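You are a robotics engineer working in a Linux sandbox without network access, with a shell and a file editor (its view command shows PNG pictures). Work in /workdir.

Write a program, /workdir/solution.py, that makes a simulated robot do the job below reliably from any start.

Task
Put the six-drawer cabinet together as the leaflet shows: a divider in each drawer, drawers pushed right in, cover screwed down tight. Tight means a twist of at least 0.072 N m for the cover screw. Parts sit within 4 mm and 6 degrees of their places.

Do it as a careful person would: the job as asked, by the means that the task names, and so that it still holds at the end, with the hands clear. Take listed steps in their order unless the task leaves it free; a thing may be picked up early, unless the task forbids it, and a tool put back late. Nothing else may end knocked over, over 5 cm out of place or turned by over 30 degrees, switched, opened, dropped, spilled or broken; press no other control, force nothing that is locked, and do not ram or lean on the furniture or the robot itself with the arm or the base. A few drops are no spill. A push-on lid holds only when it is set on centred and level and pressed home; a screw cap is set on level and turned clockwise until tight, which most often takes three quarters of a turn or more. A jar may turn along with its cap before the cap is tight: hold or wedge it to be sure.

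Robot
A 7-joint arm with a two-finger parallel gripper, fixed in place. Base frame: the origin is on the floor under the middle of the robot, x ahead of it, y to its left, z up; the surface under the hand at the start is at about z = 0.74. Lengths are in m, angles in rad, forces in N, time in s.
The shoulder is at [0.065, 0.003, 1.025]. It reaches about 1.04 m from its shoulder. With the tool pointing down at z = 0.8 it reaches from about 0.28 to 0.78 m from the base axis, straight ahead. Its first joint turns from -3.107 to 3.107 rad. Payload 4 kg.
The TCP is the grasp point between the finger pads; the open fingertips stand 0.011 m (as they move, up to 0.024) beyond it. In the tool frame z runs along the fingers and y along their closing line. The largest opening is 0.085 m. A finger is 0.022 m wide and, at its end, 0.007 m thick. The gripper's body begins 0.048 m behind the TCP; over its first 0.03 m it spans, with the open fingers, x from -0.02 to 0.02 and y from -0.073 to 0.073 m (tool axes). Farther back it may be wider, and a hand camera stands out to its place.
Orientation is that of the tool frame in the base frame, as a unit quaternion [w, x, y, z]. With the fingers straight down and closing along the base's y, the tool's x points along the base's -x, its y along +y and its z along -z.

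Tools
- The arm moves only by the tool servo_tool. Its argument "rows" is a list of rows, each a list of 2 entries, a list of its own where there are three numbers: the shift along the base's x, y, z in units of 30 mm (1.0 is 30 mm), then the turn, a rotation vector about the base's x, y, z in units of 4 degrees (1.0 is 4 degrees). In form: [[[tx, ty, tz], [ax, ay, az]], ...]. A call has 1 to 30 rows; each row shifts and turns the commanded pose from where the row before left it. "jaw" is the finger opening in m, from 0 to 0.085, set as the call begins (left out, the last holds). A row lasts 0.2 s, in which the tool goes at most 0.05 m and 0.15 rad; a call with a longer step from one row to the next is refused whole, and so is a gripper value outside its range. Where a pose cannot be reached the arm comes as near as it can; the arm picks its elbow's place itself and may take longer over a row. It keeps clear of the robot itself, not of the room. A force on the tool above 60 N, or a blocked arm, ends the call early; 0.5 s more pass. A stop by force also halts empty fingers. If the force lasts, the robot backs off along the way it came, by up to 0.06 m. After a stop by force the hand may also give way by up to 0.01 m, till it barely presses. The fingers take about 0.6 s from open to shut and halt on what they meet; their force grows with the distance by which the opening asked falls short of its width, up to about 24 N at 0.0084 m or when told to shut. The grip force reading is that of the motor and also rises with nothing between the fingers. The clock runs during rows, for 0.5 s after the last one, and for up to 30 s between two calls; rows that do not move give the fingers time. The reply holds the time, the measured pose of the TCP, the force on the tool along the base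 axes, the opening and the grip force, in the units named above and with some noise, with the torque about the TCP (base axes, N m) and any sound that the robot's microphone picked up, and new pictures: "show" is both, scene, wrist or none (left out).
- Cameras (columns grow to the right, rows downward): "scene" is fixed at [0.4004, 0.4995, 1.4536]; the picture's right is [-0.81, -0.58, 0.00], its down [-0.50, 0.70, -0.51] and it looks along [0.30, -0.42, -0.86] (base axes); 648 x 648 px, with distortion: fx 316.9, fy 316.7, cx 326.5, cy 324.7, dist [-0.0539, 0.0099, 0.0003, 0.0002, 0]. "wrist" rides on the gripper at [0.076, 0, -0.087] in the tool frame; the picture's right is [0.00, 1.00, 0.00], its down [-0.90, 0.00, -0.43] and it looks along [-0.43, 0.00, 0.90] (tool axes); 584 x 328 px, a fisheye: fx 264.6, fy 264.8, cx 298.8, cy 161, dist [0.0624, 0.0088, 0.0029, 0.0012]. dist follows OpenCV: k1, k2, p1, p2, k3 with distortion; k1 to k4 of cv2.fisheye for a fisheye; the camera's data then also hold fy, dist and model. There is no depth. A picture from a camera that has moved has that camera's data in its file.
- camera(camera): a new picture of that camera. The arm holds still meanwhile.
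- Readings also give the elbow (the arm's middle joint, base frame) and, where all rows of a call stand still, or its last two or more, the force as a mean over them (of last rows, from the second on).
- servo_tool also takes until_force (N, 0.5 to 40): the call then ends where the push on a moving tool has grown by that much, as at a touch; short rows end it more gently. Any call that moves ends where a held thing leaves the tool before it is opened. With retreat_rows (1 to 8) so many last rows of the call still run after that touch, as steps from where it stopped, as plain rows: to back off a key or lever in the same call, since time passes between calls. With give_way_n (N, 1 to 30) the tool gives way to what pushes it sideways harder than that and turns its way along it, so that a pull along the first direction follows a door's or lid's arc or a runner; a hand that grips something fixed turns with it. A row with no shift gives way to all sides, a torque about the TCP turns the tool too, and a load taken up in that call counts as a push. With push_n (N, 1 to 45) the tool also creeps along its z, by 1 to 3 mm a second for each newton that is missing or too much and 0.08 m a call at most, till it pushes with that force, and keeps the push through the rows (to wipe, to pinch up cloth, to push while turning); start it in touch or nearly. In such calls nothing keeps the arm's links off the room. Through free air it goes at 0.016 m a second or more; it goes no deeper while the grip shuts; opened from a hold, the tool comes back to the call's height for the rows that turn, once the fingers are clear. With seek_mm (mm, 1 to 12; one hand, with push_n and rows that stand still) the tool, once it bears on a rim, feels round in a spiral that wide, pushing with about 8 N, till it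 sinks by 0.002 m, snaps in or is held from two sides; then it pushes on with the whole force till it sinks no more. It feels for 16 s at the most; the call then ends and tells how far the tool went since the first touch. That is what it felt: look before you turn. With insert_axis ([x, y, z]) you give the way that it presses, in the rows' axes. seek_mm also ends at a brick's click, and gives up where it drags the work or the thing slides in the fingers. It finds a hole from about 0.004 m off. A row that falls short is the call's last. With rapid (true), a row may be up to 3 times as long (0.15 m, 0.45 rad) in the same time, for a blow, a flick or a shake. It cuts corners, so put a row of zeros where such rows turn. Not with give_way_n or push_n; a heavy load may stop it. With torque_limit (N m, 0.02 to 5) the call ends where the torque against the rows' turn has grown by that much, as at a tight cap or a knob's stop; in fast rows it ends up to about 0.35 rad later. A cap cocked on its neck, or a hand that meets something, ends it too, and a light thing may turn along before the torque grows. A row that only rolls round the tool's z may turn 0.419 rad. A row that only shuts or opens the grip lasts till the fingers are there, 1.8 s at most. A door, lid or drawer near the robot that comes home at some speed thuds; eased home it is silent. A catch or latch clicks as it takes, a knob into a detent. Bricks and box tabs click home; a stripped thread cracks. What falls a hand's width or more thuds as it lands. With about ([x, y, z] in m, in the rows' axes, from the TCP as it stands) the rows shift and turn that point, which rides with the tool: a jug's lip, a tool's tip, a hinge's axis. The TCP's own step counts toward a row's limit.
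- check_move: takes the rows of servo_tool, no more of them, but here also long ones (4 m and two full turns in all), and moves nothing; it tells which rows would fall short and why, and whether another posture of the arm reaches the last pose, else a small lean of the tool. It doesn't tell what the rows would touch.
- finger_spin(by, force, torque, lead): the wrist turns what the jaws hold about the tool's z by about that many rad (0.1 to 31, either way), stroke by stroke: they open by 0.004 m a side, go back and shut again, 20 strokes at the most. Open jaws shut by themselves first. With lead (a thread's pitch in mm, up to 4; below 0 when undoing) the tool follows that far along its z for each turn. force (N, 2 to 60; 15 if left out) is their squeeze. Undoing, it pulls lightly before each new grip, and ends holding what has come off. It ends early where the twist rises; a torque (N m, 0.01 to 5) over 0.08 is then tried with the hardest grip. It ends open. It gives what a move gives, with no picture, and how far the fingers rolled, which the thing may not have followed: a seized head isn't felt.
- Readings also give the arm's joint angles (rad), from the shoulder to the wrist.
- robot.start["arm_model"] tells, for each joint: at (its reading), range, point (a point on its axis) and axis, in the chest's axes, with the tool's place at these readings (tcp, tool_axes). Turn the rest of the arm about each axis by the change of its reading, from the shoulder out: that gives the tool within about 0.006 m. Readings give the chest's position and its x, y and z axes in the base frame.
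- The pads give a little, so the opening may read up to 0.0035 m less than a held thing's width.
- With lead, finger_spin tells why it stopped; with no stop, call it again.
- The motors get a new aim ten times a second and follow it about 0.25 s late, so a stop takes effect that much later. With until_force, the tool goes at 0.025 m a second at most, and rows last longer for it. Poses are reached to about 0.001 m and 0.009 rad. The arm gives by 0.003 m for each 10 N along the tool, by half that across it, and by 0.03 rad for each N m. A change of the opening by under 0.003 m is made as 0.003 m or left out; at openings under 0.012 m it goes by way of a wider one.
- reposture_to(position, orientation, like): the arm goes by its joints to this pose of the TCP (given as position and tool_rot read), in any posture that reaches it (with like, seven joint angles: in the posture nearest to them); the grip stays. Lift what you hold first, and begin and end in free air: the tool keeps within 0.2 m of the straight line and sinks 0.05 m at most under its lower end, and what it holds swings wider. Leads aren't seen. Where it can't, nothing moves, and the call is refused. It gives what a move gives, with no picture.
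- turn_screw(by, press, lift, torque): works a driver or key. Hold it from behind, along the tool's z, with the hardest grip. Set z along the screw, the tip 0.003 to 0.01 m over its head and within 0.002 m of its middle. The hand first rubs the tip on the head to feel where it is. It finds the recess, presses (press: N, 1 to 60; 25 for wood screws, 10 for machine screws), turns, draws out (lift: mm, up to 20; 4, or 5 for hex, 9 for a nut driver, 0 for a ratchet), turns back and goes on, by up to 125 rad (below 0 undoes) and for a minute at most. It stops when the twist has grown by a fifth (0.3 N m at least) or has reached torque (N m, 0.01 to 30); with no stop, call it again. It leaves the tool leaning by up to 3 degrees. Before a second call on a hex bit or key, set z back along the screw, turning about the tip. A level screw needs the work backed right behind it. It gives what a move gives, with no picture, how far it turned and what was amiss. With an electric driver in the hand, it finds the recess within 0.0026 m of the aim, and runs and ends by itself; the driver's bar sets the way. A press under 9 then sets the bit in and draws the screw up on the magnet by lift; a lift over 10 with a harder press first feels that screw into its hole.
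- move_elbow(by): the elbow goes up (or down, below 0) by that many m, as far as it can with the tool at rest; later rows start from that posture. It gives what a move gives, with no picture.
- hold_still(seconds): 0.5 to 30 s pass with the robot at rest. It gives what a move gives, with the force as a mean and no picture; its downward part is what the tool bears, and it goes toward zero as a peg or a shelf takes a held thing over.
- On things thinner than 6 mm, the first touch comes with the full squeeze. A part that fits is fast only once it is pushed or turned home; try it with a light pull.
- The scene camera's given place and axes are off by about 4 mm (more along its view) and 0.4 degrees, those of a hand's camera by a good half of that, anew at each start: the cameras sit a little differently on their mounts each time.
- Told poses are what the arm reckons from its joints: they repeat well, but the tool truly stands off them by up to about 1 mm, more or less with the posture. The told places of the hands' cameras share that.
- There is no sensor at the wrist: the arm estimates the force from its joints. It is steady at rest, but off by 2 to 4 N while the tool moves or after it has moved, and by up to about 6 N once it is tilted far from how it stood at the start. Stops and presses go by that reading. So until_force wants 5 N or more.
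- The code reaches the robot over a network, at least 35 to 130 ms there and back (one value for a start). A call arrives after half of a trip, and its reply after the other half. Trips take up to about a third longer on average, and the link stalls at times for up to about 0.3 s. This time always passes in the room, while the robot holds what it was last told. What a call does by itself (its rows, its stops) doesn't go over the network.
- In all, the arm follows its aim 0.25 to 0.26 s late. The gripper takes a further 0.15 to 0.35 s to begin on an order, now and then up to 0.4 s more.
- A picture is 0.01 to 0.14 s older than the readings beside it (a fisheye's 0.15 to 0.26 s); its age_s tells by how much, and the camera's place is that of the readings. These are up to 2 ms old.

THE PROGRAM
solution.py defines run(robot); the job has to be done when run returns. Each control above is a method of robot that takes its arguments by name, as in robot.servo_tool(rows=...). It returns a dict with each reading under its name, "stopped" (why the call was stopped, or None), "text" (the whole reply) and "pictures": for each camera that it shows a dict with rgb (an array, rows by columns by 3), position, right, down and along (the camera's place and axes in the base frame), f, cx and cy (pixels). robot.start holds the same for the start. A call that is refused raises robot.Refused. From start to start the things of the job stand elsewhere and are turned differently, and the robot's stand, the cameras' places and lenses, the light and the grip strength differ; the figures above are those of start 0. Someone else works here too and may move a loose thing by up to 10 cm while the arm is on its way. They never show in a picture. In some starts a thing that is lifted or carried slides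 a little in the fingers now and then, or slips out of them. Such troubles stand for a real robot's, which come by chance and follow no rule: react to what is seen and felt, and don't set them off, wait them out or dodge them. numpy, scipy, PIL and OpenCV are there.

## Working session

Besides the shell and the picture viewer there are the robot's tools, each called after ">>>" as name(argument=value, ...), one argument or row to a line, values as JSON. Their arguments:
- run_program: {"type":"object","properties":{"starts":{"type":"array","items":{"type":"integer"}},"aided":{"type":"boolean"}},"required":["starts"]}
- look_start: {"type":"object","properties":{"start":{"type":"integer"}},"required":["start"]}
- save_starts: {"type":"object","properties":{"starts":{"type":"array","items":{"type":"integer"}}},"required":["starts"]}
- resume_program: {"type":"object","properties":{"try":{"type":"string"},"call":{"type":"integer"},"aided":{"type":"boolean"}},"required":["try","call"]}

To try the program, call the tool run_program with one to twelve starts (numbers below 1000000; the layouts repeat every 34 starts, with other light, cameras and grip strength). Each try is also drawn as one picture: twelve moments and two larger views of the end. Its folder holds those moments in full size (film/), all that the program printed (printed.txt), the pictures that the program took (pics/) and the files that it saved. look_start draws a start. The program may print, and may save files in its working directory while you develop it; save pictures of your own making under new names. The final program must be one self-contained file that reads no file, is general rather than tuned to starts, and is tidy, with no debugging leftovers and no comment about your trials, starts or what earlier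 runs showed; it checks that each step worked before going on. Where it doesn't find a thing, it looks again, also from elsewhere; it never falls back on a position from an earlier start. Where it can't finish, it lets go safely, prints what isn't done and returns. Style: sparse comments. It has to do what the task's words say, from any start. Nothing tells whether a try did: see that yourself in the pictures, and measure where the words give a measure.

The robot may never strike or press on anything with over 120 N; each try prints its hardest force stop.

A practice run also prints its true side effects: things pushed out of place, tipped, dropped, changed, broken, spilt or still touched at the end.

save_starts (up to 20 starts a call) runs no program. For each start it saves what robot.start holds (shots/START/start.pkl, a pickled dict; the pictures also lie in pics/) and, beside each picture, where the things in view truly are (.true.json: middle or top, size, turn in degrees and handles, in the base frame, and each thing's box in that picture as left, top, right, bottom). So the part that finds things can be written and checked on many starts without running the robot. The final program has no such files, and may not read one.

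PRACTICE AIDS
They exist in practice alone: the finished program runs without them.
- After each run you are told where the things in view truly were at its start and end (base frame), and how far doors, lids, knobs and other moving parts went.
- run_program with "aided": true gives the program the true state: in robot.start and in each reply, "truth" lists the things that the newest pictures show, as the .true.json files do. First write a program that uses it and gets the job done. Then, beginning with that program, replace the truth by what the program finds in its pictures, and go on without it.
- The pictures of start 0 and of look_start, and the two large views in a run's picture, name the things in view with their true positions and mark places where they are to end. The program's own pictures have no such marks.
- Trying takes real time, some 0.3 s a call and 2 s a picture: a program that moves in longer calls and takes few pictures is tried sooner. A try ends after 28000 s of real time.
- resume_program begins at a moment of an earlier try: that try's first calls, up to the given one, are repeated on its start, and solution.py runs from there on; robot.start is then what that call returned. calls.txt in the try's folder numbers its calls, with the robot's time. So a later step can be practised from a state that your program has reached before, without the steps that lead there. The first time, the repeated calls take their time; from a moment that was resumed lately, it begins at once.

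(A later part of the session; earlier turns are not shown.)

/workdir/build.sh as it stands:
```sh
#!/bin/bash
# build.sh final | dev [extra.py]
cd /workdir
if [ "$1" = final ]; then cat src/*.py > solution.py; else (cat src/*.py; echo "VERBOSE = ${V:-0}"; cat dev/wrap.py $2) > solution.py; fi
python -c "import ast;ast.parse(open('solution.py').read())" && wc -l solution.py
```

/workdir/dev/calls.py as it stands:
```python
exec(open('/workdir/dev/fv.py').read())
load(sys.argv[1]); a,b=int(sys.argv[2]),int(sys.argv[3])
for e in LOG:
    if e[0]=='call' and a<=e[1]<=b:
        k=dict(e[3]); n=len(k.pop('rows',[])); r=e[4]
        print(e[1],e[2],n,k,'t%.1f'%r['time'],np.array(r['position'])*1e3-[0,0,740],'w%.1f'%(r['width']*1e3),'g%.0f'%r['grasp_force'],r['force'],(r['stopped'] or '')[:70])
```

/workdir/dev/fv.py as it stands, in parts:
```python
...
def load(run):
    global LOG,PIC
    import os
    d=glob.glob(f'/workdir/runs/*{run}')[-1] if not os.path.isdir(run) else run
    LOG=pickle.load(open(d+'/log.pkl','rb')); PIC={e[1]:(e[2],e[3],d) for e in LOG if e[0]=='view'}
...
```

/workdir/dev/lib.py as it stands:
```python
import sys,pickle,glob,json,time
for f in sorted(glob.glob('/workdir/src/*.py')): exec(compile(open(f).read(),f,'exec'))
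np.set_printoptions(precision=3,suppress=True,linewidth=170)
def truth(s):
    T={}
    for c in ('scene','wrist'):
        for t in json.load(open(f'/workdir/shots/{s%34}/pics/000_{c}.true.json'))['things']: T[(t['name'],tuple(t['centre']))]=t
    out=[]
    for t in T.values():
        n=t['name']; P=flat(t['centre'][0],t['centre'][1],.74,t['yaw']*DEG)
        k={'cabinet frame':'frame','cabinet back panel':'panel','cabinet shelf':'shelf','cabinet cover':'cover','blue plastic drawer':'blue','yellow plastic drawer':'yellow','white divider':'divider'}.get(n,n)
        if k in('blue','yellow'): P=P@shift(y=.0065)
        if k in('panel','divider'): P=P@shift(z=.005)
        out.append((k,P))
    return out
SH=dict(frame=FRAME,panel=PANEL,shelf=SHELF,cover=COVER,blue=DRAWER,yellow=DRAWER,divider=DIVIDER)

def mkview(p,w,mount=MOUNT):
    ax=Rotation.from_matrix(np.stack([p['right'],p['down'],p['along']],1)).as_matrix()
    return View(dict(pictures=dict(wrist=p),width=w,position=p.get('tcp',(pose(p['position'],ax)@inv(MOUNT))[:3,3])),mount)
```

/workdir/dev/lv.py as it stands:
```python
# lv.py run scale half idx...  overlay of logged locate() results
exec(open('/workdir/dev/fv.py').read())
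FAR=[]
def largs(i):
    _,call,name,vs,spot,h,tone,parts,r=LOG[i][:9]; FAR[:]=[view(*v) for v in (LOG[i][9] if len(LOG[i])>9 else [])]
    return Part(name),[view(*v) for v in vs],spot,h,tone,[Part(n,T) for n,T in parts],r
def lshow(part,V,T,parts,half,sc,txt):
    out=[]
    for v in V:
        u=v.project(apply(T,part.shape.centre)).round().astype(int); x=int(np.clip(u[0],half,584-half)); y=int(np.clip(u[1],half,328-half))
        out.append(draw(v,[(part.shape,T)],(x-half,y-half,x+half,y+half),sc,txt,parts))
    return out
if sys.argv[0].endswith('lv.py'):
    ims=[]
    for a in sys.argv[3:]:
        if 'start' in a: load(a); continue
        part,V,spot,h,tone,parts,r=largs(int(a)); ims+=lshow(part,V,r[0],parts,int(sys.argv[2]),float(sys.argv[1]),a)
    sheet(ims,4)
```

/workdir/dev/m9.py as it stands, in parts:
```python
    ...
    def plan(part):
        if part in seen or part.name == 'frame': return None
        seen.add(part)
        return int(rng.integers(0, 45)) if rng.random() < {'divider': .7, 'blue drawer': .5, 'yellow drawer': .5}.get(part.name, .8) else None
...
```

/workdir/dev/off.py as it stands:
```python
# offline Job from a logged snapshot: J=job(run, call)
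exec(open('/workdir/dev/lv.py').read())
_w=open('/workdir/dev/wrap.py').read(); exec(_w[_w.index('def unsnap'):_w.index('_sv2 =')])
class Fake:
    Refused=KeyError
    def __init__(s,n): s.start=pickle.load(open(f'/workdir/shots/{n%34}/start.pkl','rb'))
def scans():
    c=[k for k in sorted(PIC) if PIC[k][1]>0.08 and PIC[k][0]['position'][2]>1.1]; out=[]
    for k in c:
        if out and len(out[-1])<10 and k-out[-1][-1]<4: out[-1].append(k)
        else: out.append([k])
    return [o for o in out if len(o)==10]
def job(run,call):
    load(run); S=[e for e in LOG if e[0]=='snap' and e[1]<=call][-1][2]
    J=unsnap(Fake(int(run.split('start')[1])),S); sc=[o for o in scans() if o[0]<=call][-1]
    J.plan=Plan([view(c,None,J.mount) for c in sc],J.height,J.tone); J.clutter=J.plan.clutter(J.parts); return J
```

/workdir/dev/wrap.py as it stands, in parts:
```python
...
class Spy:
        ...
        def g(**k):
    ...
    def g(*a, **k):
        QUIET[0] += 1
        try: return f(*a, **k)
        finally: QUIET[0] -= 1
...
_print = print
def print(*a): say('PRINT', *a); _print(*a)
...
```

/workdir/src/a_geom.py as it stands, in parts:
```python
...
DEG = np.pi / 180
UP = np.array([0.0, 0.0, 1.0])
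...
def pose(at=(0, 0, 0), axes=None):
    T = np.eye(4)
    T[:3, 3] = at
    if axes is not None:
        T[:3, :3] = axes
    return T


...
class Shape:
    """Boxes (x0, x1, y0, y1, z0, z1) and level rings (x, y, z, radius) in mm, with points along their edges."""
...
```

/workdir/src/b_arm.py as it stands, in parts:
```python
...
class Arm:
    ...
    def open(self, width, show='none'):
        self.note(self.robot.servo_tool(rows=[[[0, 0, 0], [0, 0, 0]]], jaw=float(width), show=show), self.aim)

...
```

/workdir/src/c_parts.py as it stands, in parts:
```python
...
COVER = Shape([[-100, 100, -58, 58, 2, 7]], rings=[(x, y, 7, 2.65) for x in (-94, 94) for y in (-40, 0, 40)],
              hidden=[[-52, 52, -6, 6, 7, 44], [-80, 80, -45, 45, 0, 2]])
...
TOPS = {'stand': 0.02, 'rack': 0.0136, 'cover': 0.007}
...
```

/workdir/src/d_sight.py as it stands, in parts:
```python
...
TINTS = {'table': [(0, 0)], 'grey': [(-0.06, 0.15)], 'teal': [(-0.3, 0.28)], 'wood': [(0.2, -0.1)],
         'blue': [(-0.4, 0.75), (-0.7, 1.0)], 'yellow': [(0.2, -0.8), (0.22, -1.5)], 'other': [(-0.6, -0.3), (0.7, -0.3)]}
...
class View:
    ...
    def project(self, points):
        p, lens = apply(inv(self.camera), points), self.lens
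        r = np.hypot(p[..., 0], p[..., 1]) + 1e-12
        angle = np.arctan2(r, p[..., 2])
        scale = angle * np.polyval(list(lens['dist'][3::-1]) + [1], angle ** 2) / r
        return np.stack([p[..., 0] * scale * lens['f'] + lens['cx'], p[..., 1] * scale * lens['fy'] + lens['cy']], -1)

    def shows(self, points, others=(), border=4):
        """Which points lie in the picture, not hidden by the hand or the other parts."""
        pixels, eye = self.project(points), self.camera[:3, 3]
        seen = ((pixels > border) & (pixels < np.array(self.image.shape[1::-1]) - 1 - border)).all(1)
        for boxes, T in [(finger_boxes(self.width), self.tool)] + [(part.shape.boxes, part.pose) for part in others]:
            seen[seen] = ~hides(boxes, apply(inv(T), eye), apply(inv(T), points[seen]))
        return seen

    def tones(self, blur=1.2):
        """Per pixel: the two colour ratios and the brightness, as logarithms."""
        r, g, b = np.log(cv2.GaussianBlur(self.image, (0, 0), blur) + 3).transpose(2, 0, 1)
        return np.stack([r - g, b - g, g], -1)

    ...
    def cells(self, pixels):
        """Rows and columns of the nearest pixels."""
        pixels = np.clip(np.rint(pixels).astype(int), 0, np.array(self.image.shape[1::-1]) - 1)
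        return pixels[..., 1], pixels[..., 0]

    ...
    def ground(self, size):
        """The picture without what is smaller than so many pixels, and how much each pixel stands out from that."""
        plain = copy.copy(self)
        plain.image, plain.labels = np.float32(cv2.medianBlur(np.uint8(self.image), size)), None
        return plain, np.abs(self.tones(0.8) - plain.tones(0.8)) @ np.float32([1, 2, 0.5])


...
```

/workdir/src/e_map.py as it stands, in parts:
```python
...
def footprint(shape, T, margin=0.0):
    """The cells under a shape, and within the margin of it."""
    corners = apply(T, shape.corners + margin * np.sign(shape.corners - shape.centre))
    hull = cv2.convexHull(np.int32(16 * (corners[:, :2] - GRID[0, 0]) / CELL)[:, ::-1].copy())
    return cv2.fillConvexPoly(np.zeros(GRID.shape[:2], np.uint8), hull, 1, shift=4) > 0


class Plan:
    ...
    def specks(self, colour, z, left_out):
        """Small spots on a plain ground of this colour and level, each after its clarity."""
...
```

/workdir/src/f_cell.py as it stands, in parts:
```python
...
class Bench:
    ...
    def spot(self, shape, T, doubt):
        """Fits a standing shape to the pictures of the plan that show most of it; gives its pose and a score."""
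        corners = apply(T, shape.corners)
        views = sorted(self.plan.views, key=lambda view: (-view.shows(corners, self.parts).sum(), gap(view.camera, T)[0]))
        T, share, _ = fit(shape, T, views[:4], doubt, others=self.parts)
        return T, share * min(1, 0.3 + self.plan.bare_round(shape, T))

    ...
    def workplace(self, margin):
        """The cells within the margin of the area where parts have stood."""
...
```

```bash
cd /workdir && cat > dev/q20.py <<'E'
exec(open('/workdir/dev/off.py').read())
def greyness(P,spot):
    out=[]
    for v in P.views:
        if not hasattr(v,'g'):
            a,b=(np.linalg.norm(w.tones(1)[...,:2]-P.table[:2]-TINTS['grey'][0],axis=-1) for w in (v.ground(17)[0],v))
            v.g=cv2.dilate(np.float32((a-b)*(v.tones(1)[...,2]-P.table[2]>-1)),np.ones((3,3)))
        p=spot[None]+0.003*UP
        if v.shows(p)[0]: out.append(v.g[v.cells(v.project(p))][0])
    return np.median(out)
for run,call in (('029_start7',740),('029_start7',500),('029_start9',569),('029_start10',440),('029_start10',575),('029_start8',520),('027_start6',2000),('024_start0',2000),('024_start1',2000)):
    try: J=job(run,call)
    except Exception as e: print(run,e); continue
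    taken = np.any([footprint(part.shape, part.pose, 0.003) for part in J.parts], 0)
    sp=[(c,s,'t') for c,s in J.plan.specks('table', 0, taken | ~J.workplace(0.16))]
    for part in J.parts:
        if part.name in TOPS:
            z = part.pose[2, 3] + TOPS[part.name] - J.height
            handle = footprint(Shape([[-58, 58, -12, 12, 0, 9]]), part.pose) & (part.shape is COVER)
            sp += [(c, s,part.name[0]) for c, s in J.plan.specks(part.kind.colour, z, handle | ~footprint(part.shape, part.pose))]
    sp=[(c,greyness(J.plan,s),s,n) for c,s,n in sp]
    print(run,call,' '.join('%s%.1f/%.2f(%.0f,%.0f)'%(n,c,g,*s[:2]*1e3) for c,g,s,n in sorted(sp,key=lambda x:-x[0]*x[1])[:7]))
E
python dev/q20.py; grep -h "lying" runs/029_start{7,8,9,10}/log.txt runs/027_start6/log.txt runs/024_start?/log.txt | awk '$NF>0.77' | cut -c1-50 | awk '{print $1,$4,$5}' | tr '\n' ';'
```

```text
029_start7 740 c3.5/0.17(648,-106) c2.0/0.13(456,-94) t4.6/0.06(604,-22) t2.6/0.09(560,-362) t2.4/0.08(556,-382) c2.1/0.08(468,-174) r2.7/0.06(636,102)
029_start7 500 t6.9/0.12(744,70) t5.3/0.09(612,-22) c2.1/0.14(456,-94) t2.4/0.09(560,-422) t2.4/0.09(556,-382) t2.3/0.09(556,-370) t2.8/0.07(560,-438)
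029_start9 569 c3.2/0.15(672,34) t5.8/0.07(804,218) c4.2/0.08(548,162) t3.4/0.09(964,-322) c5.8/0.05(632,122) c4.3/0.06(572,150) t1.9/0.09(644,-246)
029_start10 440 t7.4/0.12(664,74) t2.9/0.09(660,-298) t2.4/0.11(656,-274) t2.5/0.09(648,-234) c1.8/0.10(368,-22) c1.8/0.09(356,58) t6.2/0.03(760,82)
029_start10 575 c3.6/0.17(548,46) t6.5/0.06(760,82) c2.5/0.14(360,6) t2.8/0.10(640,-202) t2.6/0.10(648,-238) t2.5/0.09(644,-218) c2.5/0.09(356,74)
029_start8 520 t6.3/0.07(784,106) c3.1/0.13(596,-30) c2.2/0.12(556,-38) c1.9/0.12(632,-22) t3.2/0.07(632,-122) t1.9/0.09(584,-358) c1.9/0.09(492,142)
027_start6 2000 t10.1/0.11(452,106) c4.0/0.19(728,-2) t4.1/0.10(704,186) c2.0/0.12(720,-42) c2.0/0.11(732,38) c1.9/0.11(560,86) t2.7/0.08(632,-286)
024_start0 'room'
024_start1 'room'
489 [0.7465, 0.0684];493 [0.6094, -0.022];509 [0.6104, -0.022];551 [0.7465, 0.0684];565 [0.747, 0.0679];678 [0.6064, -0.022];680 [0.6074, -0.0215];1194 [0.6019, -0.024];1208 [0.6024, -0.0235];1224 [0.701, 0.0494];1225 [0.7015, 0.0487];528 [0.785, 0.1096];529 [0.785, 0.1101];450 [0.8025, 0.1956];451 [0.804, 0.1971];493 [0.8035, 0.2046];494 [0.8045, 0.2051];531 [0.8035, 0.2126];572 [0.8015, 0.22];579 ) ~^^^^^^^^^^^^;447 [0.6595, 0.0765];448 [0.6589, 0.0771];460 [0.6611, 0.0701];580 [0.7579, 0.082];596 [0.6995, 0.0911];588 [0.7395, 0.1241];604 [0.5205, 0.3492];747 [0.452, 0.106];748 [0.4496, 0.1036];58 [0.665, 0.1001];60 [0.665, 0.1001];71 [0.4366, -0.0504];72 [0.4387, -0.0494];
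```

```bash
cd /workdir && python dev/calls.py 029_start10 340 347; python - <<'E'
exec(open('/workdir/dev/fv.py').read())
load('029_start10')
for e in LOG:
    if e[0]=='truth' and e[1] in (340,344,346,357,368,400,731):
        print(e[1],[t['centre'] for t in e[2] if 'divider' in t['name']])
E
python dev/lv.py 3.5 55 029_start10 1127 1144;  sed -n '/^ 26[0-9] /,/^ 270 /p' runs/029_start7/log.txt | cut -c1-200 | tail -14; grep -E "^ (29[5-9]|30[0-3]) " runs/029_start7/log.txt | cut -c1-200 | tail -14
```

```text
340 servo_tool 6 {'show': 'wrist'} t935.2 [519.7  -7.1 145.7] w14.9 g0 [0.9, 0.0, -2.1] 
341 servo_tool 24 {'show': 'wrist', 'jaw': 0.018} t940.8 [577.5 174.8  96.3] w18.1 g0 [-1.4, 1.0, -0.1] 
342 servo_tool 5 {'show': 'none'} t942.6 [547.3 170.3  71.1] w18.1 g0 [-1.9, 0.1, -1.1] 
343 servo_tool 7 {'show': 'none', 'until_force': 8} t944.6 [547.7 170.2  41.5] w18.1 g0 [-0.9, -0.3, -1.1] 
344 servo_tool 1 {'jaw': 0.0, 'show': 'wrist'} t945.8 [547.8 170.2  41.6] w2.7 g20 [-1.2, 0.0, -1.1] 
345 servo_tool 5 {'show': 'none'} t947.6 [547.9 170.6  76.7] w2.7 g20 [1.0, -0.1, 1.4] 
346 servo_tool 22 {'show': 'wrist'} t948.9 [539.1 156.6 150.9] w0.0 g20 [-0.6, 0.6, -0.5] stopped in row 4: the held thing left the tool; the commanded pose is 
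347 servo_tool 26 {'show': 'none'} t954.7 [ 484.  -297.1  285.9] w0.0 g20 [1.9, 1.5, 2.6] 
340 [[0.413, 0.153, 0.758], [0.399, 0.021, 0.774], [0.455, 0.031, 0.774], [0.511, 0.04, 0.774], [0.548, 0.17, 0.758], [0.582, 0.174, 0.758]]
344 [[0.413, 0.153, 0.758], [0.399, 0.021, 0.774], [0.455, 0.031, 0.774], [0.511, 0.04, 0.774], [0.548, 0.17, 0.759], [0.582, 0.174, 0.758]]
346 [[0.413, 0.153, 0.758], [0.399, 0.021, 0.774], [0.455, 0.031, 0.774], [0.511, 0.04, 0.774], [0.548, 0.169, 0.759], [0.582, 0.174, 0.758]]
357 [[0.413, 0.153, 0.758], [0.399, 0.021, 0.774], [0.455, 0.031, 0.774], [0.511, 0.04, 0.774], [0.548, 0.169, 0.759], [0.582, 0.174, 0.758]]
368 [[0.413, 0.153, 0.758], [0.399, 0.021, 0.774], [0.455, 0.031, 0.774], [0.511, 0.04, 0.774], [0.548, 0.169, 0.759], [0.582, 0.174, 0.758]]
400 [[0.413, 0.153, 0.758], [0.399, 0.021, 0.774], [0.455, 0.031, 0.774], [0.511, 0.04, 0.774], [0.4, 0.021, 0.811], [0.456, 0.031, 0.811]]
731 [[0.511, 0.04, 0.811], [0.398, 0.021, 0.773], [0.455, 0.031, 0.773], [0.511, 0.039, 0.773], [0.399, 0.021, 0.811], [0.455, 0.03, 0.811]]
 261   749    fit 789 DIVIDER (-0.0 0.1 -0.0 | -0.0 -0.0 -0.1) 0.49/44
 262   750 insert blue drawer  
 263   755    fit 795 DIVIDER (0.0 -0.0 0.0 | -0.0 -0.0 0.0) 0.66/44
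 263   755    end 0.0
 263   755    fit 796 whole48 (-0.1 0.4 0.1 | 0.0 0.0 0.1) 0.70/645
 263   755    fit 797 DRAWER (0.0 -0.2 -0.0 | -0.0 0.0 -0.2) 0.63/218
 264   759    fit 801 DIVIDER (0.0 0.0 0.0 | -0.0 -0.0 -0.0) 0.60/24
 264   759    fit 802 whole48 (0.0 -0.6 0.2 | -0.0 0.0 -0.0) 0.71/385
 264   759    fit 803 DRAWER (-0.2 -0.0 0.0 | -0.0 0.0 -0.0) 0.62/141
 266   760    settle 0.61 -> 0.38 in 1
 268   763    fit 813 DIVIDER (-0.0 -0.1 -0.0 | -0.0 0.0 -0.0) 0.38/10
 270   766    fit 819 DIVIDER (0.0 -0.0 0.0 | 0.0 0.0 -0.0) 0.06/6
 297   825    fit 901 DIVIDER (-0.0 0.0 -0.0 | -0.0 0.0 0.0) 0.58/45
 297   825    end -0.6
 297   825    fit 902 whole48 (-0.8 -0.5 -0.2 | -0.0 0.0 0.0) 0.66/622
 297   825    fit 903 DRAWER (0.5 0.2 -0.0 | 0.0 0.0 0.0) 0.59/217
 298   828    fit 907 DIVIDER (-0.0 -0.0 -0.0 | -0.0 0.0 -0.0) 0.68/22
 298   828    fit 908 whole48 (0.1 -0.3 0.1 | 0.0 0.0 -0.1) 0.72/381
 298   828    fit 909 DRAWER (0.1 0.2 -0.0 | 0.0 0.0 -0.1) 0.61/138
 299   829    settle 0.48 -> 0.48 in 0
 301   832    fit 917 DIVIDER (0.0 -0.1 0.0 | -0.0 0.0 -0.0) 0.42/11
 303   835    fit 923 DIVIDER (0.0 -0.0 0.0 | 0.0 0.0 -0.0) 0.13/7
 303   835   MISHAP in insert the divider is not in the hand as meant
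 303   835 recover 
 303   835 put_back
 303   835 slot_in rack 
```

```bash
cd /workdir && grep -E "^ (31[5-9]|32[0-9]|33[0-9]|34[0-2]) " runs/029_start8/log.txt | cut -c1-120 | grep -v whole | tail -64 | head -48; python dev/calls.py 029_start8 316 330 | cut -c1-150
```

```text
 315   719    fit 1001 DIVIDER (0.0 0.0 0.0 | -0.0 -0.0 0.1) 0.65/32
 317   722    fit 1007 DIVIDER (-0.0 -0.1 -0.0 | -0.0 0.0 -0.0) 0.91/21
 319   724    fit 1013 DIVIDER (-0.0 -0.0 -0.0 | 0.0 -0.0 -0.0) 0.66/40
 319   724    end 0.6
 319   724    fit 1015 DRAWER (0.6 0.3 -0.0 | 0.0 0.0 -0.1) 0.73/295
 320   727    fit 1019 DIVIDER (-0.0 0.0 -0.0 | 0.0 -0.0 -0.0) 0.51/40
 320   727    fit 1021 DRAWER (0.1 0.0 -0.0 | 0.0 0.0 0.1) 0.72/257
 321   728    settle 0.33 -> 0.33 in 0
 323   730    fit 1029 DIVIDER (0.0 0.0 0.0 | 0.0 -0.0 0.0) 0.54/33
 324   732   touch row 6: z96.9
 325   733    fit 1035 DIVIDER (0.0 -0.0 0.0 | 0.0 0.0 -0.0) 0.92/21
 327   736    fit 1041 DIVIDER (-0.0 0.0 -0.0 | 0.0 -0.0 0.0) 0.56/40
 327   736    end 0.6
 327   736    fit 1043 DRAWER (0.0 0.0 -0.0 | -0.0 0.0 -0.0) 0.72/294
 328   738    fit 1047 DIVIDER (-0.0 -0.0 -0.0 | 0.0 -0.0 -0.0) 0.54/40
 328   738    fit 1049 DRAWER (0.1 0.0 -0.0 | 0.0 0.0 0.1) 0.71/257
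 329   739    settle 0.21 -> 0.21 in 0
 331   742    fit 1057 DIVIDER (0.0 -0.0 0.0 | 0.0 -0.0 0.0) 0.62/32
 333   744    fit 1063 DIVIDER (-0.0 0.0 -0.0 | 0.0 0.0 0.0) 0.69/20
 335   747    fit 1069 DIVIDER (-0.0 0.0 -0.0 | 0.0 0.0 -0.0) 0.56/40
 335   747    end 0.6
 335   747    fit 1071 DRAWER (-0.0 -0.1 -0.0 | 0.0 0.0 0.0) 0.68/294
 336   750    fit 1075 DIVIDER (-0.0 -0.0 -0.0 | 0.0 -0.0 -0.0) 0.51/40
 336   750    fit 1077 DRAWER (-0.1 -0.0 -0.0 | 0.0 0.0 -0.1) 0.74/257
 337   750    settle 0.39 -> 0.39 in 0
 339   753    fit 1085 DIVIDER (0.0 0.0 0.0 | 0.0 -0.0 -0.0) 0.53/32
 340   755   touch row 6: z96.9
 341   756    fit 1091 DIVIDER (0.0 -0.0 0.0 | 0.0 0.0 0.0) 0.92/21
 342   757   MISHAP in insert the divider does not go in
 342   757 recover 
 342   757 put_back
 342   757 slot_in rack 
316 servo_tool 6 {'show': 'none', 'until_force': 7} t720.7 [572.5  63.1  96.8] w2.8 g21 [0.4, 0.5, 5.9] 
317 servo_tool 2 {'show': 'wrist'} t721.7 [572.5  63.1  96.8] w2.8 g21 [0.2, 0.4, 6.1] 
318 servo_tool 5 {'show': 'none'} t723.3 [572.2  62.5 126.8] w2.8 g21 [0.1, 0.3, -1.0] 
319 servo_tool 3 {'show': 'wrist'} t724.4 [572.9  63.3 157.1] w2.8 g21 [0.1, 0.3, 1.3] 
320 servo_tool 7 {'show': 'wrist', 'until_force': 8} t726.9 [571.7  62.7 127. ] w2.8 g21 [0.1, 0.8, 0.9] 
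321 servo_tool 1 {'show': 'none'} t727.8 [571.9  64.1 124.4] w2.8 g22 [0.9, 0.2, 0.3] 
322 servo_tool 5 {'show': 'none', 'until_force': 6} t729.4 [572.1  64.2 116.4] w2.8 g21 [0.9, -0.1, 0.2] 
323 servo_tool 2 {'show': 'wrist'} t730.3 [572.2  64.2 116.4] w2.8 g21 [0.8, 0.3, 0.5] 
324 servo_tool 6 {'show': 'none', 'until_force': 7} t732.3 [572.3  64.4  96.9] w2.8 g21 [0.0, -0.9, 2.8] stopped in row 6: the force on the tool chang
325 servo_tool 2 {'show': 'wrist'} t733.3 [572.4  64.4  96.9] w2.8 g21 [0.1, -0.8, 2.3] 
326 servo_tool 4 {'show': 'none'} t734.7 [571.6  63.9 126.8] w2.8 g21 [0.8, -0.3, 0.1] 
327 servo_tool 3 {'show': 'wrist'} t735.8 [572.6  63.  157.6] w2.8 g22 [-0.8, 1.1, 2.0] 
328 servo_tool 7 {'show': 'wrist', 'until_force': 8} t738.3 [572.6  64.  127. ] w2.8 g21 [-0.6, -1.3, 0.5] 
329 servo_tool 1 {'show': 'none'} t739.2 [572.5  63.6 125. ] w2.8 g21 [-0.7, -0.4, 1.2] 
330 servo_tool 5 {'show': 'none', 'until_force': 6} t740.7 [572.5  63.5 116.2] w2.8 g21 [0.3, 0.1, 1.0] 
```

```bash
cd /workdir && cat runs/029_start8/printed.txt | tail -30 | cut -c1-600; grep -h "finger_spin" runs/029*/log.txt runs/027_start6/log.txt | cut -c1-200; python dev/calls.py 029_start8 590 655 | grep spin | cut -c1-250
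```

```text
The cabinet is assembled.
 514  1408   ! finger_spin z117  fingers rolled: 14.992|strokes: 6
 522  1491   ! finger_spin z118  fingers rolled: 14.992|strokes: 6
 540  1564   ! finger_spin z116 it turns too hard, or the strokes slip, at about 0.09 N m fingers rolled: 7.679|strokes: 5
 557  1618   ! finger_spin z117  fingers rolled: 4.992|strokes: 3
 653  1908   ! finger_spin z118  fingers rolled: 14.992|strokes: 6
 666  2002   ! finger_spin z117  fingers rolled: 14.992|strokes: 6
 677  2106   ! finger_spin z117  fingers rolled: 14.399|strokes: 7
 689  2186   ! finger_spin z120 the grip shut on nothing fingers rolled: 8.744|strokes: 4
 711  2282   ! finger_spin z117 it turns too hard, or the strokes slip, at about 0.08 N m fingers rolled: 5.76|strokes: 4
 728  2336   ! finger_spin z117  fingers rolled: 4.992|strokes: 3
 607  1707   ! finger_spin z119  fingers rolled: 14.661|strokes: 6
 619  1792   ! finger_spin z117  fingers rolled: 14.661|strokes: 6
 630  1880   ! finger_spin z116 the twist at the wrist rose to the torque asked for fingers rolled: 8.796|strokes: 7
 640  1934   ! finger_spin z116  fingers rolled: 4.992|strokes: 5
1257  4286   ! finger_spin z116  fingers rolled: 14.992|strokes: 6
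1270  4374   ! finger_spin z116  fingers rolled: 14.992|strokes: 6
1280  4460   ! finger_spin z116  fingers rolled: 10.263|strokes: 7
1293  4549   ! finger_spin z116  fingers rolled: 9.198|strokes: 8
1300  4627   ! finger_spin z117  fingers rolled: 8.325|strokes: 7
1309  4673   ! finger_spin z116 the twist at the wrist rose to the torque asked for fingers rolled: 3.054|strokes: 4
1318  4718   ! finger_spin z116  fingers rolled: 4.992|strokes: 3
 467  1068   ! finger_spin z116  fingers rolled: 14.992|strokes: 6
 482  1156   ! finger_spin z116  fingers rolled: 14.992|strokes: 6
 494  1236   ! finger_spin z117 it turns too hard, or the strokes slip, at about 0.10 N m fingers rolled: 8.849|strokes: 6
 509  1284   ! finger_spin z117  fingers rolled: 4.992|strokes: 3
 553  1467   ! finger_spin z116  fingers rolled: 14.992|strokes: 6
 562  1555   ! finger_spin z116  fingers rolled: 8.866|strokes: 9
 574  1650   ! finger_spin z117  fingers rolled: 13.404|strokes: 7
 586  1744   ! finger_spin z117  fingers rolled: 14.992|strokes: 6
 598  1841   ! finger_spin z117  fingers rolled: 14.992|strokes: 6
 616  1945   ! finger_spin z117  fingers rolled: 14.992|strokes: 6
 630  2030   ! finger_spin z117  fingers rolled: 11.868|strokes: 5
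 641  2085   ! finger_spin z117 it turns too hard, or the strokes slip, at about 0.11 N m fingers rolled: 2.862|strokes: 4
 651  2136   ! finger_spin z117 it turns too hard, or the strokes slip, at about 0.11 N m fingers rolled: 2.513|strokes: 4
 387   937   ! finger_spin z117  fingers rolled: 14.661|strokes: 6
 403  1026   ! finger_spin z116  fingers rolled: 14.661|strokes: 6
 421  1107   ! finger_spin z116 the twist at the wrist rose to the torque asked for fingers rolled: 8.622|strokes: 6
 431  1138   ! finger_spin z116 the twist at the wrist rose to the torque asked for fingers rolled: 0.035|strokes: 2
 517  1094   ! finger_spin z120  fingers rolled: 14.486|strokes: 6
 526  1176   ! finger_spin z120  fingers rolled: 14.486|strokes: 6
 536  1263   ! finger_spin z118  fingers rolled: 9.407|strokes: 7
 552  1299   ! finger_spin z118 the twist at the wrist rose to the torque asked for fingers rolled: 0.035|strokes: 2
 562  1352   ! finger_spin z117 the twist at the wrist rose to the torque asked for fingers rolled: 2.147|strokes: 5
 842  1919   ! finger_spin z121  fingers rolled: 14.992|strokes: 6
 851  2010   ! finger_spin z117  fingers rolled: 12.043|strokes: 9
 861  2087   ! finger_spin z117 the twist at the wrist rose to the torque asked for fingers rolled: 10.14|strokes: 6
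 875  2121   ! finger_spin z118 the twist at the wrist rose to the torque asked for fingers rolled: 0.227|strokes: 2
 887  2156   ! finger_spin z118 the twist at the wrist rose to the torque asked for fingers rolled: 0.227|strokes: 2
598 finger_spin 0 {'by': 15, 'lead': 0.05, 'torque': 0.12} t1840.8 [550.4 152.3 116.9] w15.2 g0 [-0.4, -0.6, -0.4] 
616 finger_spin 0 {'by': 15, 'lead': 0.05, 'torque': 0.12} t1945.1 [550.1 151.6 116.6] w14.9 g0 [-1.1, 0.9, 0.6] 
630 finger_spin 0 {'by': 15, 'lead': 0.05, 'torque': 0.12} t2030.4 [550.2 152.6 116.8] w14.9 g0 [-1.9, -0.3, -0.2] 
641 finger_spin 0 {'by': 15, 'lead': 0.05, 'torque': 0.12} t2084.7 [549.9 152.6 116.7] w14.3 g0 [0.0, 0.5, -0.1] it turns too hard, or the strokes slip, at about 0.11 N m
651 finger_spin 0 {'by': 5, 'lead': 0.05, 'torque': 0.12} t2135.9 [550.3 152.6 117. ] w14.9 g0 [0.2, -0.3, 1.6] it turns too hard, or the strokes slip, at about 0.11 N m
```

```bash
cd /workdir && grep -n "finger_spin\|force=" dev/m*.py dev/e*.py dev/c*.py | grep -v until_force | cut -c1-220 | head; grep -h "finger_spin" runs/*/calls.txt | sed 's/.*finger_spin//' | cut -c1-80 | sort | uniq -c | sort -rn | head -20; python - <<'E'
exec(open('/workdir/dev/fv.py').read())
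load('029_start8')
T=[e for e in LOG if e[0]=='truth'][-3]
print([t for t in T[2] if 'screw' in t['name']], [t['name'] for t in T[2]])
for e in LOG:
    if e[0]=='call' and e[2]=='finger_spin': print(e[3], {k:v for k,v in e[4].items() if k in('torque',)})
E
```

```text
     86 
[] ['cabinet frame', 'cabinet back panel', 'cabinet shelf', 'blue plastic drawer', 'white divider', 'blue plastic drawer', 'white divider', 'blue plastic drawer', 'white divider', 'yellow plastic drawer', 'white divider', 'yellow plastic drawer', 'white divider', 'yellow plastic drawer', 'white divider', 'cabinet cover']
{'by': 15, 'lead': 0.7, 'torque': 0.1} {'torque': [0.23, -0.02, 0.11]}
{'by': 15, 'lead': 0.05, 'torque': 0.12} {'torque': [0.24, -0.07, 0.08]}
{'by': 15, 'lead': 0.05, 'torque': 0.12} {'torque': [0.18, 0.15, 0.11]}
{'by': 5, 'lead': 0.05, 'torque': 0.12} {'torque': [0.15, -0.12, 0.07]}
{'by': 15, 'lead': 0.7, 'torque': 0.1} {'torque': [0.38, 0.02, 0.16]}
{'by': 15, 'lead': 0.05, 'torque': 0.12} {'torque': [0.15, 0.24, 0.02]}
{'by': 15, 'lead': 0.05, 'torque': 0.12} {'torque': [0.32, 0.12, 0.12]}
{'by': 15, 'lead': 0.05, 'torque': 0.12} {'torque': [0.28, 0.02, 0.07]}
{'by': 15, 'lead': 0.05, 'torque': 0.12} {'torque': [0.23, 0.08, 0.1]}
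{'by': 15, 'lead': 0.05, 'torque': 0.12} {'torque': [0.05, 0.03, 0.14]}
{'by': 15, 'lead': 0.05, 'torque': 0.12} {'torque': [0.36, -0.24, 0.0]}
{'by': 15, 'lead': 0.05, 'torque': 0.12} {'torque': [0.03, 0.04, 0.09]}
{'by': 5, 'lead': 0.05, 'torque': 0.12} {'torque': [0.31, 0.19, 0.18]}
```

```bash
cd /workdir && python dev/calls.py 029_start8 570 586 | cut -c1-140; grep -n "^ *58[3-6]" runs/029_start8/calls.txt | cut -c1-150; cat > dev/m11.py <<'E'
def MAIN(robot):
    for how in (dict(by=5, lead=0.05, torque=0.12, force=60), dict(by=5, lead=0.05, torque=0.3, force=60), dict(by=5, lead=0.05, torque=0.09, force=60), dict(by=5, torque=0.12, force=60), dict(by=5, lead=0.05, torque=0.12)):
        r = robot.finger_spin(**how)
        _print(how, r['stopped'], [l for l in r['text'].split('\n') if l.startswith(('fingers', 'strokes', 'position', 'grasp', 'time'))])
E
V=0 ./build.sh dev dev/m11.py
```

```text
570 servo_tool 1 {'show': 'none'} t1576.9 [550.9 152.7 118.2] w19.5 g0 [-0.9, 0.4, 0.8] 
571 servo_tool 1 {'show': 'none'} t1577.7 [550.8 152.7 118.1] w19.5 g0 [-0.9, 0.3, 0.8] 
572 servo_tool 1 {'show': 'none'} t1578.4 [550.3 152.1 119.1] w19.5 g0 [-0.8, 0.3, 0.6] 
573 servo_tool 3 {'show': 'none', 'until_force': 6} t1579.6 [550.7 152.2 116.2] w19.5 g0 [-0.2, 0.0, 0.5] 
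574 finger_spin 0 {'by': 15, 'lead': 0.05, 'torque': 0.12} t1649.6 [550.4 152.4 116.6] w14.9 g0 [-0.2, -0.6, -0.5] 
575 servo_tool 2 {'show': 'none', 'jaw': 0.02} t1651.0 [550.5 152.1 131.4] w20.1 g0 [-0.9, -0.1, 0.7] 
576 servo_tool 30 {'show': 'none', 'jaw': 0.03} t1657.6 [549.9 152.3 137.9] w30.1 g0 [0.3, 0.1, 0.6] 
577 servo_tool 2 {'show': 'wrist', 'jaw': 0.03} t1658.5 [550.  152.4 137.9] w30.1 g0 [0.2, 0.1, 0.8] 
578 servo_tool 28 {'show': 'wrist', 'jaw': 0.03} t1664.8 [550.3 152.2 138.1] w30.1 g0 [0.3, -0.7, 1.3] 
579 servo_tool 4 {'show': 'none', 'jaw': 0.02} t1666.3 [550.6 153.4 129.1] w20.1 g0 [-0.9, -0.1, 0.3] 
580 servo_tool 4 {'show': 'none', 'until_force': 8} t1667.6 [550.8 153.3 119.1] w20.1 g0 [-1.0, -0.8, 1.7] 
581 servo_tool 1 {'show': 'none'} t1668.4 [550.8 153.2 119.1] w20.1 g0 [-1.2, -0.9, 1.5] 
582 servo_tool 1 {'show': 'none'} t1669.1 [550.  152.7 119.4] w20.1 g0 [-1.3, -0.1, 1.4] 
583 servo_tool 1 {'show': 'none'} t1670.0 [550.9 152.5 118.1] w20.1 g0 [-1.4, 0.4, 1.6] 
584 servo_tool 1 {'show': 'none'} t1670.8 [550.9 153.  118.1] w20.1 g0 [-1.1, 0.6, 1.9] 
585 servo_tool 2 {'show': 'none', 'until_force': 6} t1671.7 [550.8 152.8 117.2] w20.1 g0 [-0.4, 0.1, 1.6] 
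586 finger_spin 0 {'by': 15, 'lead': 0.05, 'torque': 0.12} t1744.1 [549.7 152.9 116.6] w15.2 g0 [-0.8, 0.0, -0.1] 
583:583 1670.0 s servo_tool
584:584 1670.8 s servo_tool
585:585 1671.7 s servo_tool
586:586 1744.1 s finger_spin
2060 solution.py
```

>>> resume_program(
  try="029_start8",
  call=585,
  aided=true,
)

```text
start 8: the program ran to its end; ended at 1826 s after 5 calls; force stops 0; side effects: none; picture: runs/030_start8/film.png
truly, at the start (base frame, m): cabinet frame middle [0.572, 0.062, 0.786], turned 103.0 degrees; cabinet back panel middle [0.613, -0.172, 0.78], turned -80.0 degrees; cabinet shelf middle [0.752, -0.039, 0.758], turned 69.0 degrees; blue plastic drawer middle [0.517, 0.321, 0.756], turned -89.0 degrees; white divider middle [0.486, 0.236, 0.758], turned -93.0 degrees; blue plastic drawer middle [0.478, 0.487, 0.756], turned -101.0 degrees; white divider middle [0.52, 0.234, 0.758], turned -93.0 degrees; blue plastic drawer middle [0.64, 0.405, 0.756], turned -89.0 degrees; white divider middle [0.554, 0.232, 0.758], turned -93.0 degrees; yellow plastic drawer middle [0.509, 0.401, 0.756], turned -90.0 degrees; white divider middle [0.588, 0.23, 0.758], turned -93.0 degrees; yellow plastic drawer middle [0.686, 0.326, 0.756], turned -84.0 degrees; white divider middle [0.622, 0.228, 0.758], turned -93.0 degrees; yellow plastic drawer middle [0.621, 0.513, 0.756], turned -73.0 degrees; white divider middle [0.656, 0.227, 0.758], turned -93.0 degrees; cabinet cover middle [0.487, -0.202, 0.762], turned -82.0 degrees
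truly, at the end (base frame, m): cabinet frame middle [0.572, 0.061, 0.786], turned 103.0 degrees; cabinet back panel middle [0.522, 0.049, 0.791], turned -76.0 degrees; blue plastic drawer middle [0.58, 0.062, 0.772], turned 103.0 degrees; blue plastic drawer middle [0.593, 0.008, 0.772], turned 104.0 degrees; yellow plastic drawer middle [0.579, 0.064, 0.81], turned 103.0 degrees; yellow plastic drawer middle [0.593, 0.007, 0.81], turned 104.0 degrees; yellow plastic drawer middle [0.566, 0.118, 0.81], turned 104.0 degrees; cabinet cover middle [0.572, 0.061, 0.848], turned -77.0 degrees; cover screw middle [0.55, 0.152, 0.827], turned -1.0 degrees; cover screw middle [0.594, -0.03, 0.827], turned -117.0 degrees; slotted divider block middle [0.591, 0.23, 0.747], turned -93.0 degrees; slotted panel block middle [0.613, -0.172, 0.75], turned -80.0 degrees; leaflet middle [0.954, 0.053, 0.873], turned -89.0 degrees
{'by': 5, 'lead': 0.05, 'torque': 0.12, 'force': 60} None ['time: 1697.1', 'position: [0.5501, 0.1524, 0.8569]', 'grasp_force: 0.1', 'fingers rolled: 4.992', 'strokes: 3']
{'by': 5, 'lead': 0.05, 'torque': 0.3, 'force': 60} None ['time: 1729.2', 'position: [0.5504, 0.1523, 0.8569]', 'grasp_force: 0.1', 'fingers rolled: 4.992', 'strokes: 3']
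{'by': 5, 'lead': 0.05, 'torque': 0.09, 'force': 60} None ['time: 1755.5', 'position: [0.5501, 0.152, 0.857]', 'grasp_force: 0.0', 'fingers rolled: 4.992', 'strokes: 3']
{'by': 5, 'torque': 0.12, 'force': 60} None ['time: 1792.3', 'position: [0.5506, 0.1527, 0.8572]', 'grasp_force: 0.1', 'fingers rolled: 4.992', 'strokes: 3']
{'by': 5, 'lead': 0.05, 'torque': 0.12} None ['time: 1826.4', 'position: [0.5509, 0.1524, 0.8569]', 'grasp_force: 0.1', 'fingers rolled: 4.992', 'strokes: 3']
```

```bash
cd /workdir && cat > dev/m11.py <<'E'
def MAIN(robot):
    Z = [[[0, 0, 0], [0, 0, 0]]]
    def roll(a, n, **k): return robot.servo_tool(rows=[[[0, 0, 0], [0, 0, a / n / (4 * DEG)]]] * n, **k)
    roll(-2.0, 10)
    for grip in (0.02, 0, 0.02, 0, 0.0075, 0.02):
        robot.servo_tool(rows=Z, jaw=0.02); roll(1.0, 5); roll(-0.2, 2); r = robot.servo_tool(rows=Z, jaw=grip); out = []
        for i in range(8):
            q = roll(-0.1, 2); out.append(q['torque'][2])
        h = [robot.hold_still(seconds=1)['torque'][2] for _ in range(4)]
        _print(grip, r['width'], r['grasp_force'], out, round(np.mean(out), 3), h, q['force'])
    robot.servo_tool(rows=Z, jaw=0.02); robot.servo_tool(rows=[[[0, 0, 1], [0, 0, 0]]] * 3)
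E
V=0 ./build.sh dev dev/m11.py
```

```text
2067 solution.py
```

>>> resume_program(
  try="029_start8",
  call=585,
)

```text
start 8: the program ran to its end; ended at 1786 s after 99 calls; force stops 0; side effects: none; picture: runs/031_start8/film.png
truly, at the start (base frame, m): cabinet frame middle [0.572, 0.062, 0.786], turned 103.0 degrees; cabinet back panel middle [0.613, -0.172, 0.78], turned -80.0 degrees; cabinet shelf middle [0.752, -0.039, 0.758], turned 69.0 degrees; blue plastic drawer middle [0.517, 0.321, 0.756], turned -89.0 degrees; white divider middle [0.486, 0.236, 0.758], turned -93.0 degrees; blue plastic drawer middle [0.478, 0.487, 0.756], turned -101.0 degrees; white divider middle [0.52, 0.234, 0.758], turned -93.0 degrees; blue plastic drawer middle [0.64, 0.405, 0.756], turned -89.0 degrees; white divider middle [0.554, 0.232, 0.758], turned -93.0 degrees; yellow plastic drawer middle [0.509, 0.401, 0.756], turned -90.0 degrees; white divider middle [0.588, 0.23, 0.758], turned -93.0 degrees; yellow plastic drawer middle [0.686, 0.326, 0.756], turned -84.0 degrees; white divider middle [0.622, 0.228, 0.758], turned -93.0 degrees; yellow plastic drawer middle [0.621, 0.513, 0.756], turned -73.0 degrees; white divider middle [0.656, 0.227, 0.758], turned -93.0 degrees; cabinet cover middle [0.487, -0.202, 0.762], turned -82.0 degrees
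truly, at the end (base frame, m): cabinet frame middle [0.572, 0.061, 0.786], turned 103.0 degrees; cabinet back panel middle [0.522, 0.049, 0.791], turned -76.0 degrees; cabinet cover middle [0.572, 0.061, 0.848], turned -77.0 degrees; cover screw middle [0.55, 0.152, 0.827], turned 2.0 degrees; cover screw middle [0.594, -0.03, 0.827], turned -117.0 degrees; slotted divider block middle [0.591, 0.23, 0.747], turned -93.0 degrees; slotted panel block middle [0.613, -0.172, 0.75], turned -80.0 degrees; leaflet middle [0.954, 0.053, 0.873], turned -89.0 degrees
0.02 0.0201 0.0 [0.11, 0.15, 0.14, 0.09, 0.15, 0.15, 0.21, 0.06] 0.132 [0.03, 0.06, 0.06, 0.08] [-1.4, -0.8, 0.5]
0 0.0087 26.0 [0.34, 0.21, 0.24, 0.08, 0.22, 0.08, 0.12, 0.2] 0.186 [0.16, 0.17, 0.16, 0.16] [-1.4, -0.5, 0.9]
0.02 0.0195 0.1 [0.2, 0.26, 0.15, 0.17, 0.19, 0.18, 0.15, 0.19] 0.186 [0.18, 0.18, 0.2, 0.19] [-0.5, 1.1, 0.5]
0 0.0087 26.4 [0.3, 0.18, 0.1, 0.22, 0.14, 0.28, 0.29, 0.31] 0.228 [0.26, 0.29, 0.25, 0.28] [-1.5, -0.2, -0.1]
0.0075 0.0087 20.1 [0.31, 0.19, 0.27, 0.13, 0.13, 0.21, 0.09, 0.13] 0.182 [0.18, 0.17, 0.18, 0.18] [-1.7, -0.9, 0.0]
0.02 0.0201 0.0 [0.09, 0.25, 0.06, 0.1, 0.12, 0.11, 0.23, 0.11] 0.134 [0.14, 0.13, 0.18, 0.13] [0.0, -1.1, 0.0]
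```

```bash
cd /workdir && cat > dev/m11.py <<'E'
def MAIN(robot):
    Z = [[[0, 0, 0], [0, 0, 0]]]
    def roll(a, n, **k): return robot.servo_tool(rows=[[[0, 0, 0], [0, 0, a / n / (4 * DEG)]]] * n, **k)
    def dz(mm, **k): return robot.servo_tool(rows=[[[0, 0, mm / 30], [0, 0, 0]]], **k)
    def still(): return np.mean([robot.hold_still(seconds=0.5)['torque'][2] for _ in range(3)])
    roll(-1.0, 10)
    for k in range(6):
        robot.servo_tool(rows=Z, jaw=0.02); roll(0.5, 5); r = robot.servo_tool(rows=Z, jaw=0)
        q = roll(-0.5, 5); a = still(); robot.servo_tool(rows=Z, jaw=0.02); b = still()
        _print('w', r['width'], r['grasp_force'], q['torque'][2], round(a, 3), round(b, 3), 'diff', round(a - b, 3))
    dz(2); robot.servo_tool(rows=Z, jaw=0); out = []
    for k in range(16):
        r = dz(-0.8); out.append((round(r['position'][2] * 1e3 - 740, 1), r['force'][2]))
    _print(out)
    dz(8); robot.servo_tool(rows=Z, jaw=0.02); robot.servo_tool(rows=[[[0, 0, 1], [0, 0, 0]]] * 3)
E
V=0 ./build.sh dev dev/m11.py
```

```text
2071 solution.py
```

>>> resume_program(
  try="029_start8",
  call=585,
)

```text
start 8: the program ran to its end; ended at 1767 s after 88 calls; force stops 0; side effects: none; picture: runs/032_start8/film.png
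truly, at the start (base frame, m): cabinet frame middle [0.572, 0.062, 0.786], turned 103.0 degrees; cabinet back panel middle [0.613, -0.172, 0.78], turned -80.0 degrees; cabinet shelf middle [0.752, -0.039, 0.758], turned 69.0 degrees; blue plastic drawer middle [0.517, 0.321, 0.756], turned -89.0 degrees; white divider middle [0.486, 0.236, 0.758], turned -93.0 degrees; blue plastic drawer middle [0.478, 0.487, 0.756], turned -101.0 degrees; white divider middle [0.52, 0.234, 0.758], turned -93.0 degrees; blue plastic drawer middle [0.64, 0.405, 0.756], turned -89.0 degrees; white divider middle [0.554, 0.232, 0.758], turned -93.0 degrees; yellow plastic drawer middle [0.509, 0.401, 0.756], turned -90.0 degrees; white divider middle [0.588, 0.23, 0.758], turned -93.0 degrees; yellow plastic drawer middle [0.686, 0.326, 0.756], turned -84.0 degrees; white divider middle [0.622, 0.228, 0.758], turned -93.0 degrees; yellow plastic drawer middle [0.621, 0.513, 0.756], turned -73.0 degrees; white divider middle [0.656, 0.227, 0.758], turned -93.0 degrees; cabinet cover middle [0.487, -0.202, 0.762], turned -82.0 degrees
truly, at the end (base frame, m): cabinet frame middle [0.572, 0.061, 0.786], turned 103.0 degrees; cabinet back panel middle [0.522, 0.049, 0.791], turned -76.0 degrees; cabinet cover middle [0.572, 0.061, 0.848], turned -77.0 degrees; cover screw middle [0.551, 0.153, 0.827], turned 2.0 degrees; cover screw middle [0.594, -0.03, 0.827], turned -117.0 degrees; slotted divider block middle [0.591, 0.23, 0.747], turned -93.0 degrees; slotted panel block middle [0.613, -0.172, 0.75], turned -80.0 degrees; leaflet middle [0.954, 0.053, 0.873], turned -89.0 degrees
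w 0.0087 25.7 0.29 0.24 0.247 diff -0.007
w 0.0087 25.9 0.11 0.077 0.117 diff -0.04
w 0.0087 25.7 0.14 0.143 0.14 diff 0.003
w 0.0087 26.4 0.28 0.267 0.26 diff 0.007
w 0.0087 26.5 0.17 0.167 0.163 diff 0.003
w 0.0087 26.1 0.28 0.203 0.207 diff -0.003
[(119.8, 4.1), (119.8, 3.9), (119.8, 5.8), (119.7, 7.8), (119.7, 9.4), (119.7, 9.4), (119.7, 11.1), (119.7, 12.8), (119.7, 14.7), (119.6, 16.1), (119.6, 16.3), (119.6, 18.1), (119.6, 20.0), (119.6, 21.7), (119.6, 21.6), (119.6, 23.3)]
```

```bash
cd /workdir && cat > dev/m11.py <<'E'
def MAIN(robot):
    Z = [[[0, 0, 0], [0, 0, 0]]]
    def dz(mm, **k): return robot.servo_tool(rows=[[[0, 0, mm / 30], [0, 0, 0]]], **k)
    def spin(**how):
        r = robot.finger_spin(**how)
        _print(how, r['stopped'], [l for l in r['text'].split('\n') if l.startswith(('fingers', 'strokes', 'position', 'width'))]); return r
    r = spin(by=-18, lead=-0.3, force=60)
    robot.servo_tool(rows=Z, jaw=0.02)
    dz(118.3 - (r['position'][2] * 1e3 - 740)); r = robot.servo_tool(rows=Z, jaw=0); out = [(r['width'], r['grasp_force'])]
    for k in range(14):
        r = dz(-1.2); out.append((round(r['position'][2] * 1e3 - 740, 1), r['force'][2]))
        if r['force'][2] > 40 or r['position'][2] < 0.8567: break
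    _print(out)
    r = dz(r['force'][2] * 0.4); r = robot.servo_tool(rows=Z, jaw=0.02); r = dz(117 - (r['position'][2] * 1e3 - 740))
    spin(by=22, lead=0.05, force=60, torque=0.2)
    spin(by=8, lead=0.05, force=60, torque=0.2)
    robot.servo_tool(rows=Z, jaw=0.02); robot.servo_tool(rows=[[[0, 0, 1], [0, 0, 0]]] * 3)
E
V=0 ./build.sh dev dev/m11.py
```

```text
2073 solution.py
```

>>> resume_program(
  try="029_start8",
  call=585,
)

```text
start 8: the program ran to its end; ended at 1873 s after 25 calls; force stops 0; side effects: none; picture: runs/033_start8/film.png
truly, at the start (base frame, m): cabinet frame middle [0.572, 0.062, 0.786], turned 103.0 degrees; cabinet back panel middle [0.613, -0.172, 0.78], turned -80.0 degrees; cabinet shelf middle [0.752, -0.039, 0.758], turned 69.0 degrees; blue plastic drawer middle [0.517, 0.321, 0.756], turned -89.0 degrees; white divider middle [0.486, 0.236, 0.758], turned -93.0 degrees; blue plastic drawer middle [0.478, 0.487, 0.756], turned -101.0 degrees; white divider middle [0.52, 0.234, 0.758], turned -93.0 degrees; blue plastic drawer middle [0.64, 0.405, 0.756], turned -89.0 degrees; white divider middle [0.554, 0.232, 0.758], turned -93.0 degrees; yellow plastic drawer middle [0.509, 0.401, 0.756], turned -90.0 degrees; white divider middle [0.588, 0.23, 0.758], turned -93.0 degrees; yellow plastic drawer middle [0.686, 0.326, 0.756], turned -84.0 degrees; white divider middle [0.622, 0.228, 0.758], turned -93.0 degrees; yellow plastic drawer middle [0.621, 0.513, 0.756], turned -73.0 degrees; white divider middle [0.656, 0.227, 0.758], turned -93.0 degrees; cabinet cover middle [0.487, -0.202, 0.762], turned -82.0 degrees
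truly, at the end (base frame, m): cabinet frame middle [0.572, 0.061, 0.786], turned 103.0 degrees; cabinet back panel middle [0.522, 0.049, 0.791], turned -76.0 degrees; blue plastic drawer middle [0.58, 0.063, 0.772], turned 103.0 degrees; blue plastic drawer middle [0.593, 0.008, 0.772], turned 104.0 degrees; yellow plastic drawer middle [0.579, 0.064, 0.81], turned 103.0 degrees; yellow plastic drawer middle [0.593, 0.007, 0.81], turned 104.0 degrees; yellow plastic drawer middle [0.566, 0.118, 0.81], turned 104.0 degrees; cabinet cover middle [0.572, 0.061, 0.848], turned -77.0 degrees; cover screw middle [0.55, 0.153, 0.827], turned 1.0 degrees; cover screw middle [0.594, -0.03, 0.827], turned -116.0 degrees; slotted divider block middle [0.591, 0.23, 0.747], turned -93.0 degrees; slotted panel block middle [0.613, -0.172, 0.75], turned -80.0 degrees; leaflet middle [0.954, 0.053, 0.873], turned -89.0 degrees
{'by': -18, 'lead': -0.3, 'force': 60} None ['position: [0.5504, 0.1527, 0.859]', 'width: 0.0149', 'fingers rolled: -13.963', 'strokes: 5']
[(0.0087, 25.7), (118.0, 3.3), (118.0, 5.2), (118.0, 7.0), (118.0, 8.6), (117.9, 10.6), (117.9, 13.9), (117.9, 16.0), (117.9, 17.8), (117.8, 19.6), (117.8, 21.5), (117.7, 22.7), (117.5, 26.6), (116.9, 25.7), (116.8, 28.5)]
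{'by': 22, 'lead': 0.05, 'force': 60, 'torque': 0.2} None ['position: [0.5508, 0.1531, 0.8567]', 'width: 0.0152', 'fingers rolled: 17.977', 'strokes: 6']
{'by': 8, 'lead': 0.05, 'force': 60, 'torque': 0.2} None ['position: [0.5504, 0.1527, 0.8569]', 'width: 0.0155', 'fingers rolled: 7.994', 'strokes: 5']
```

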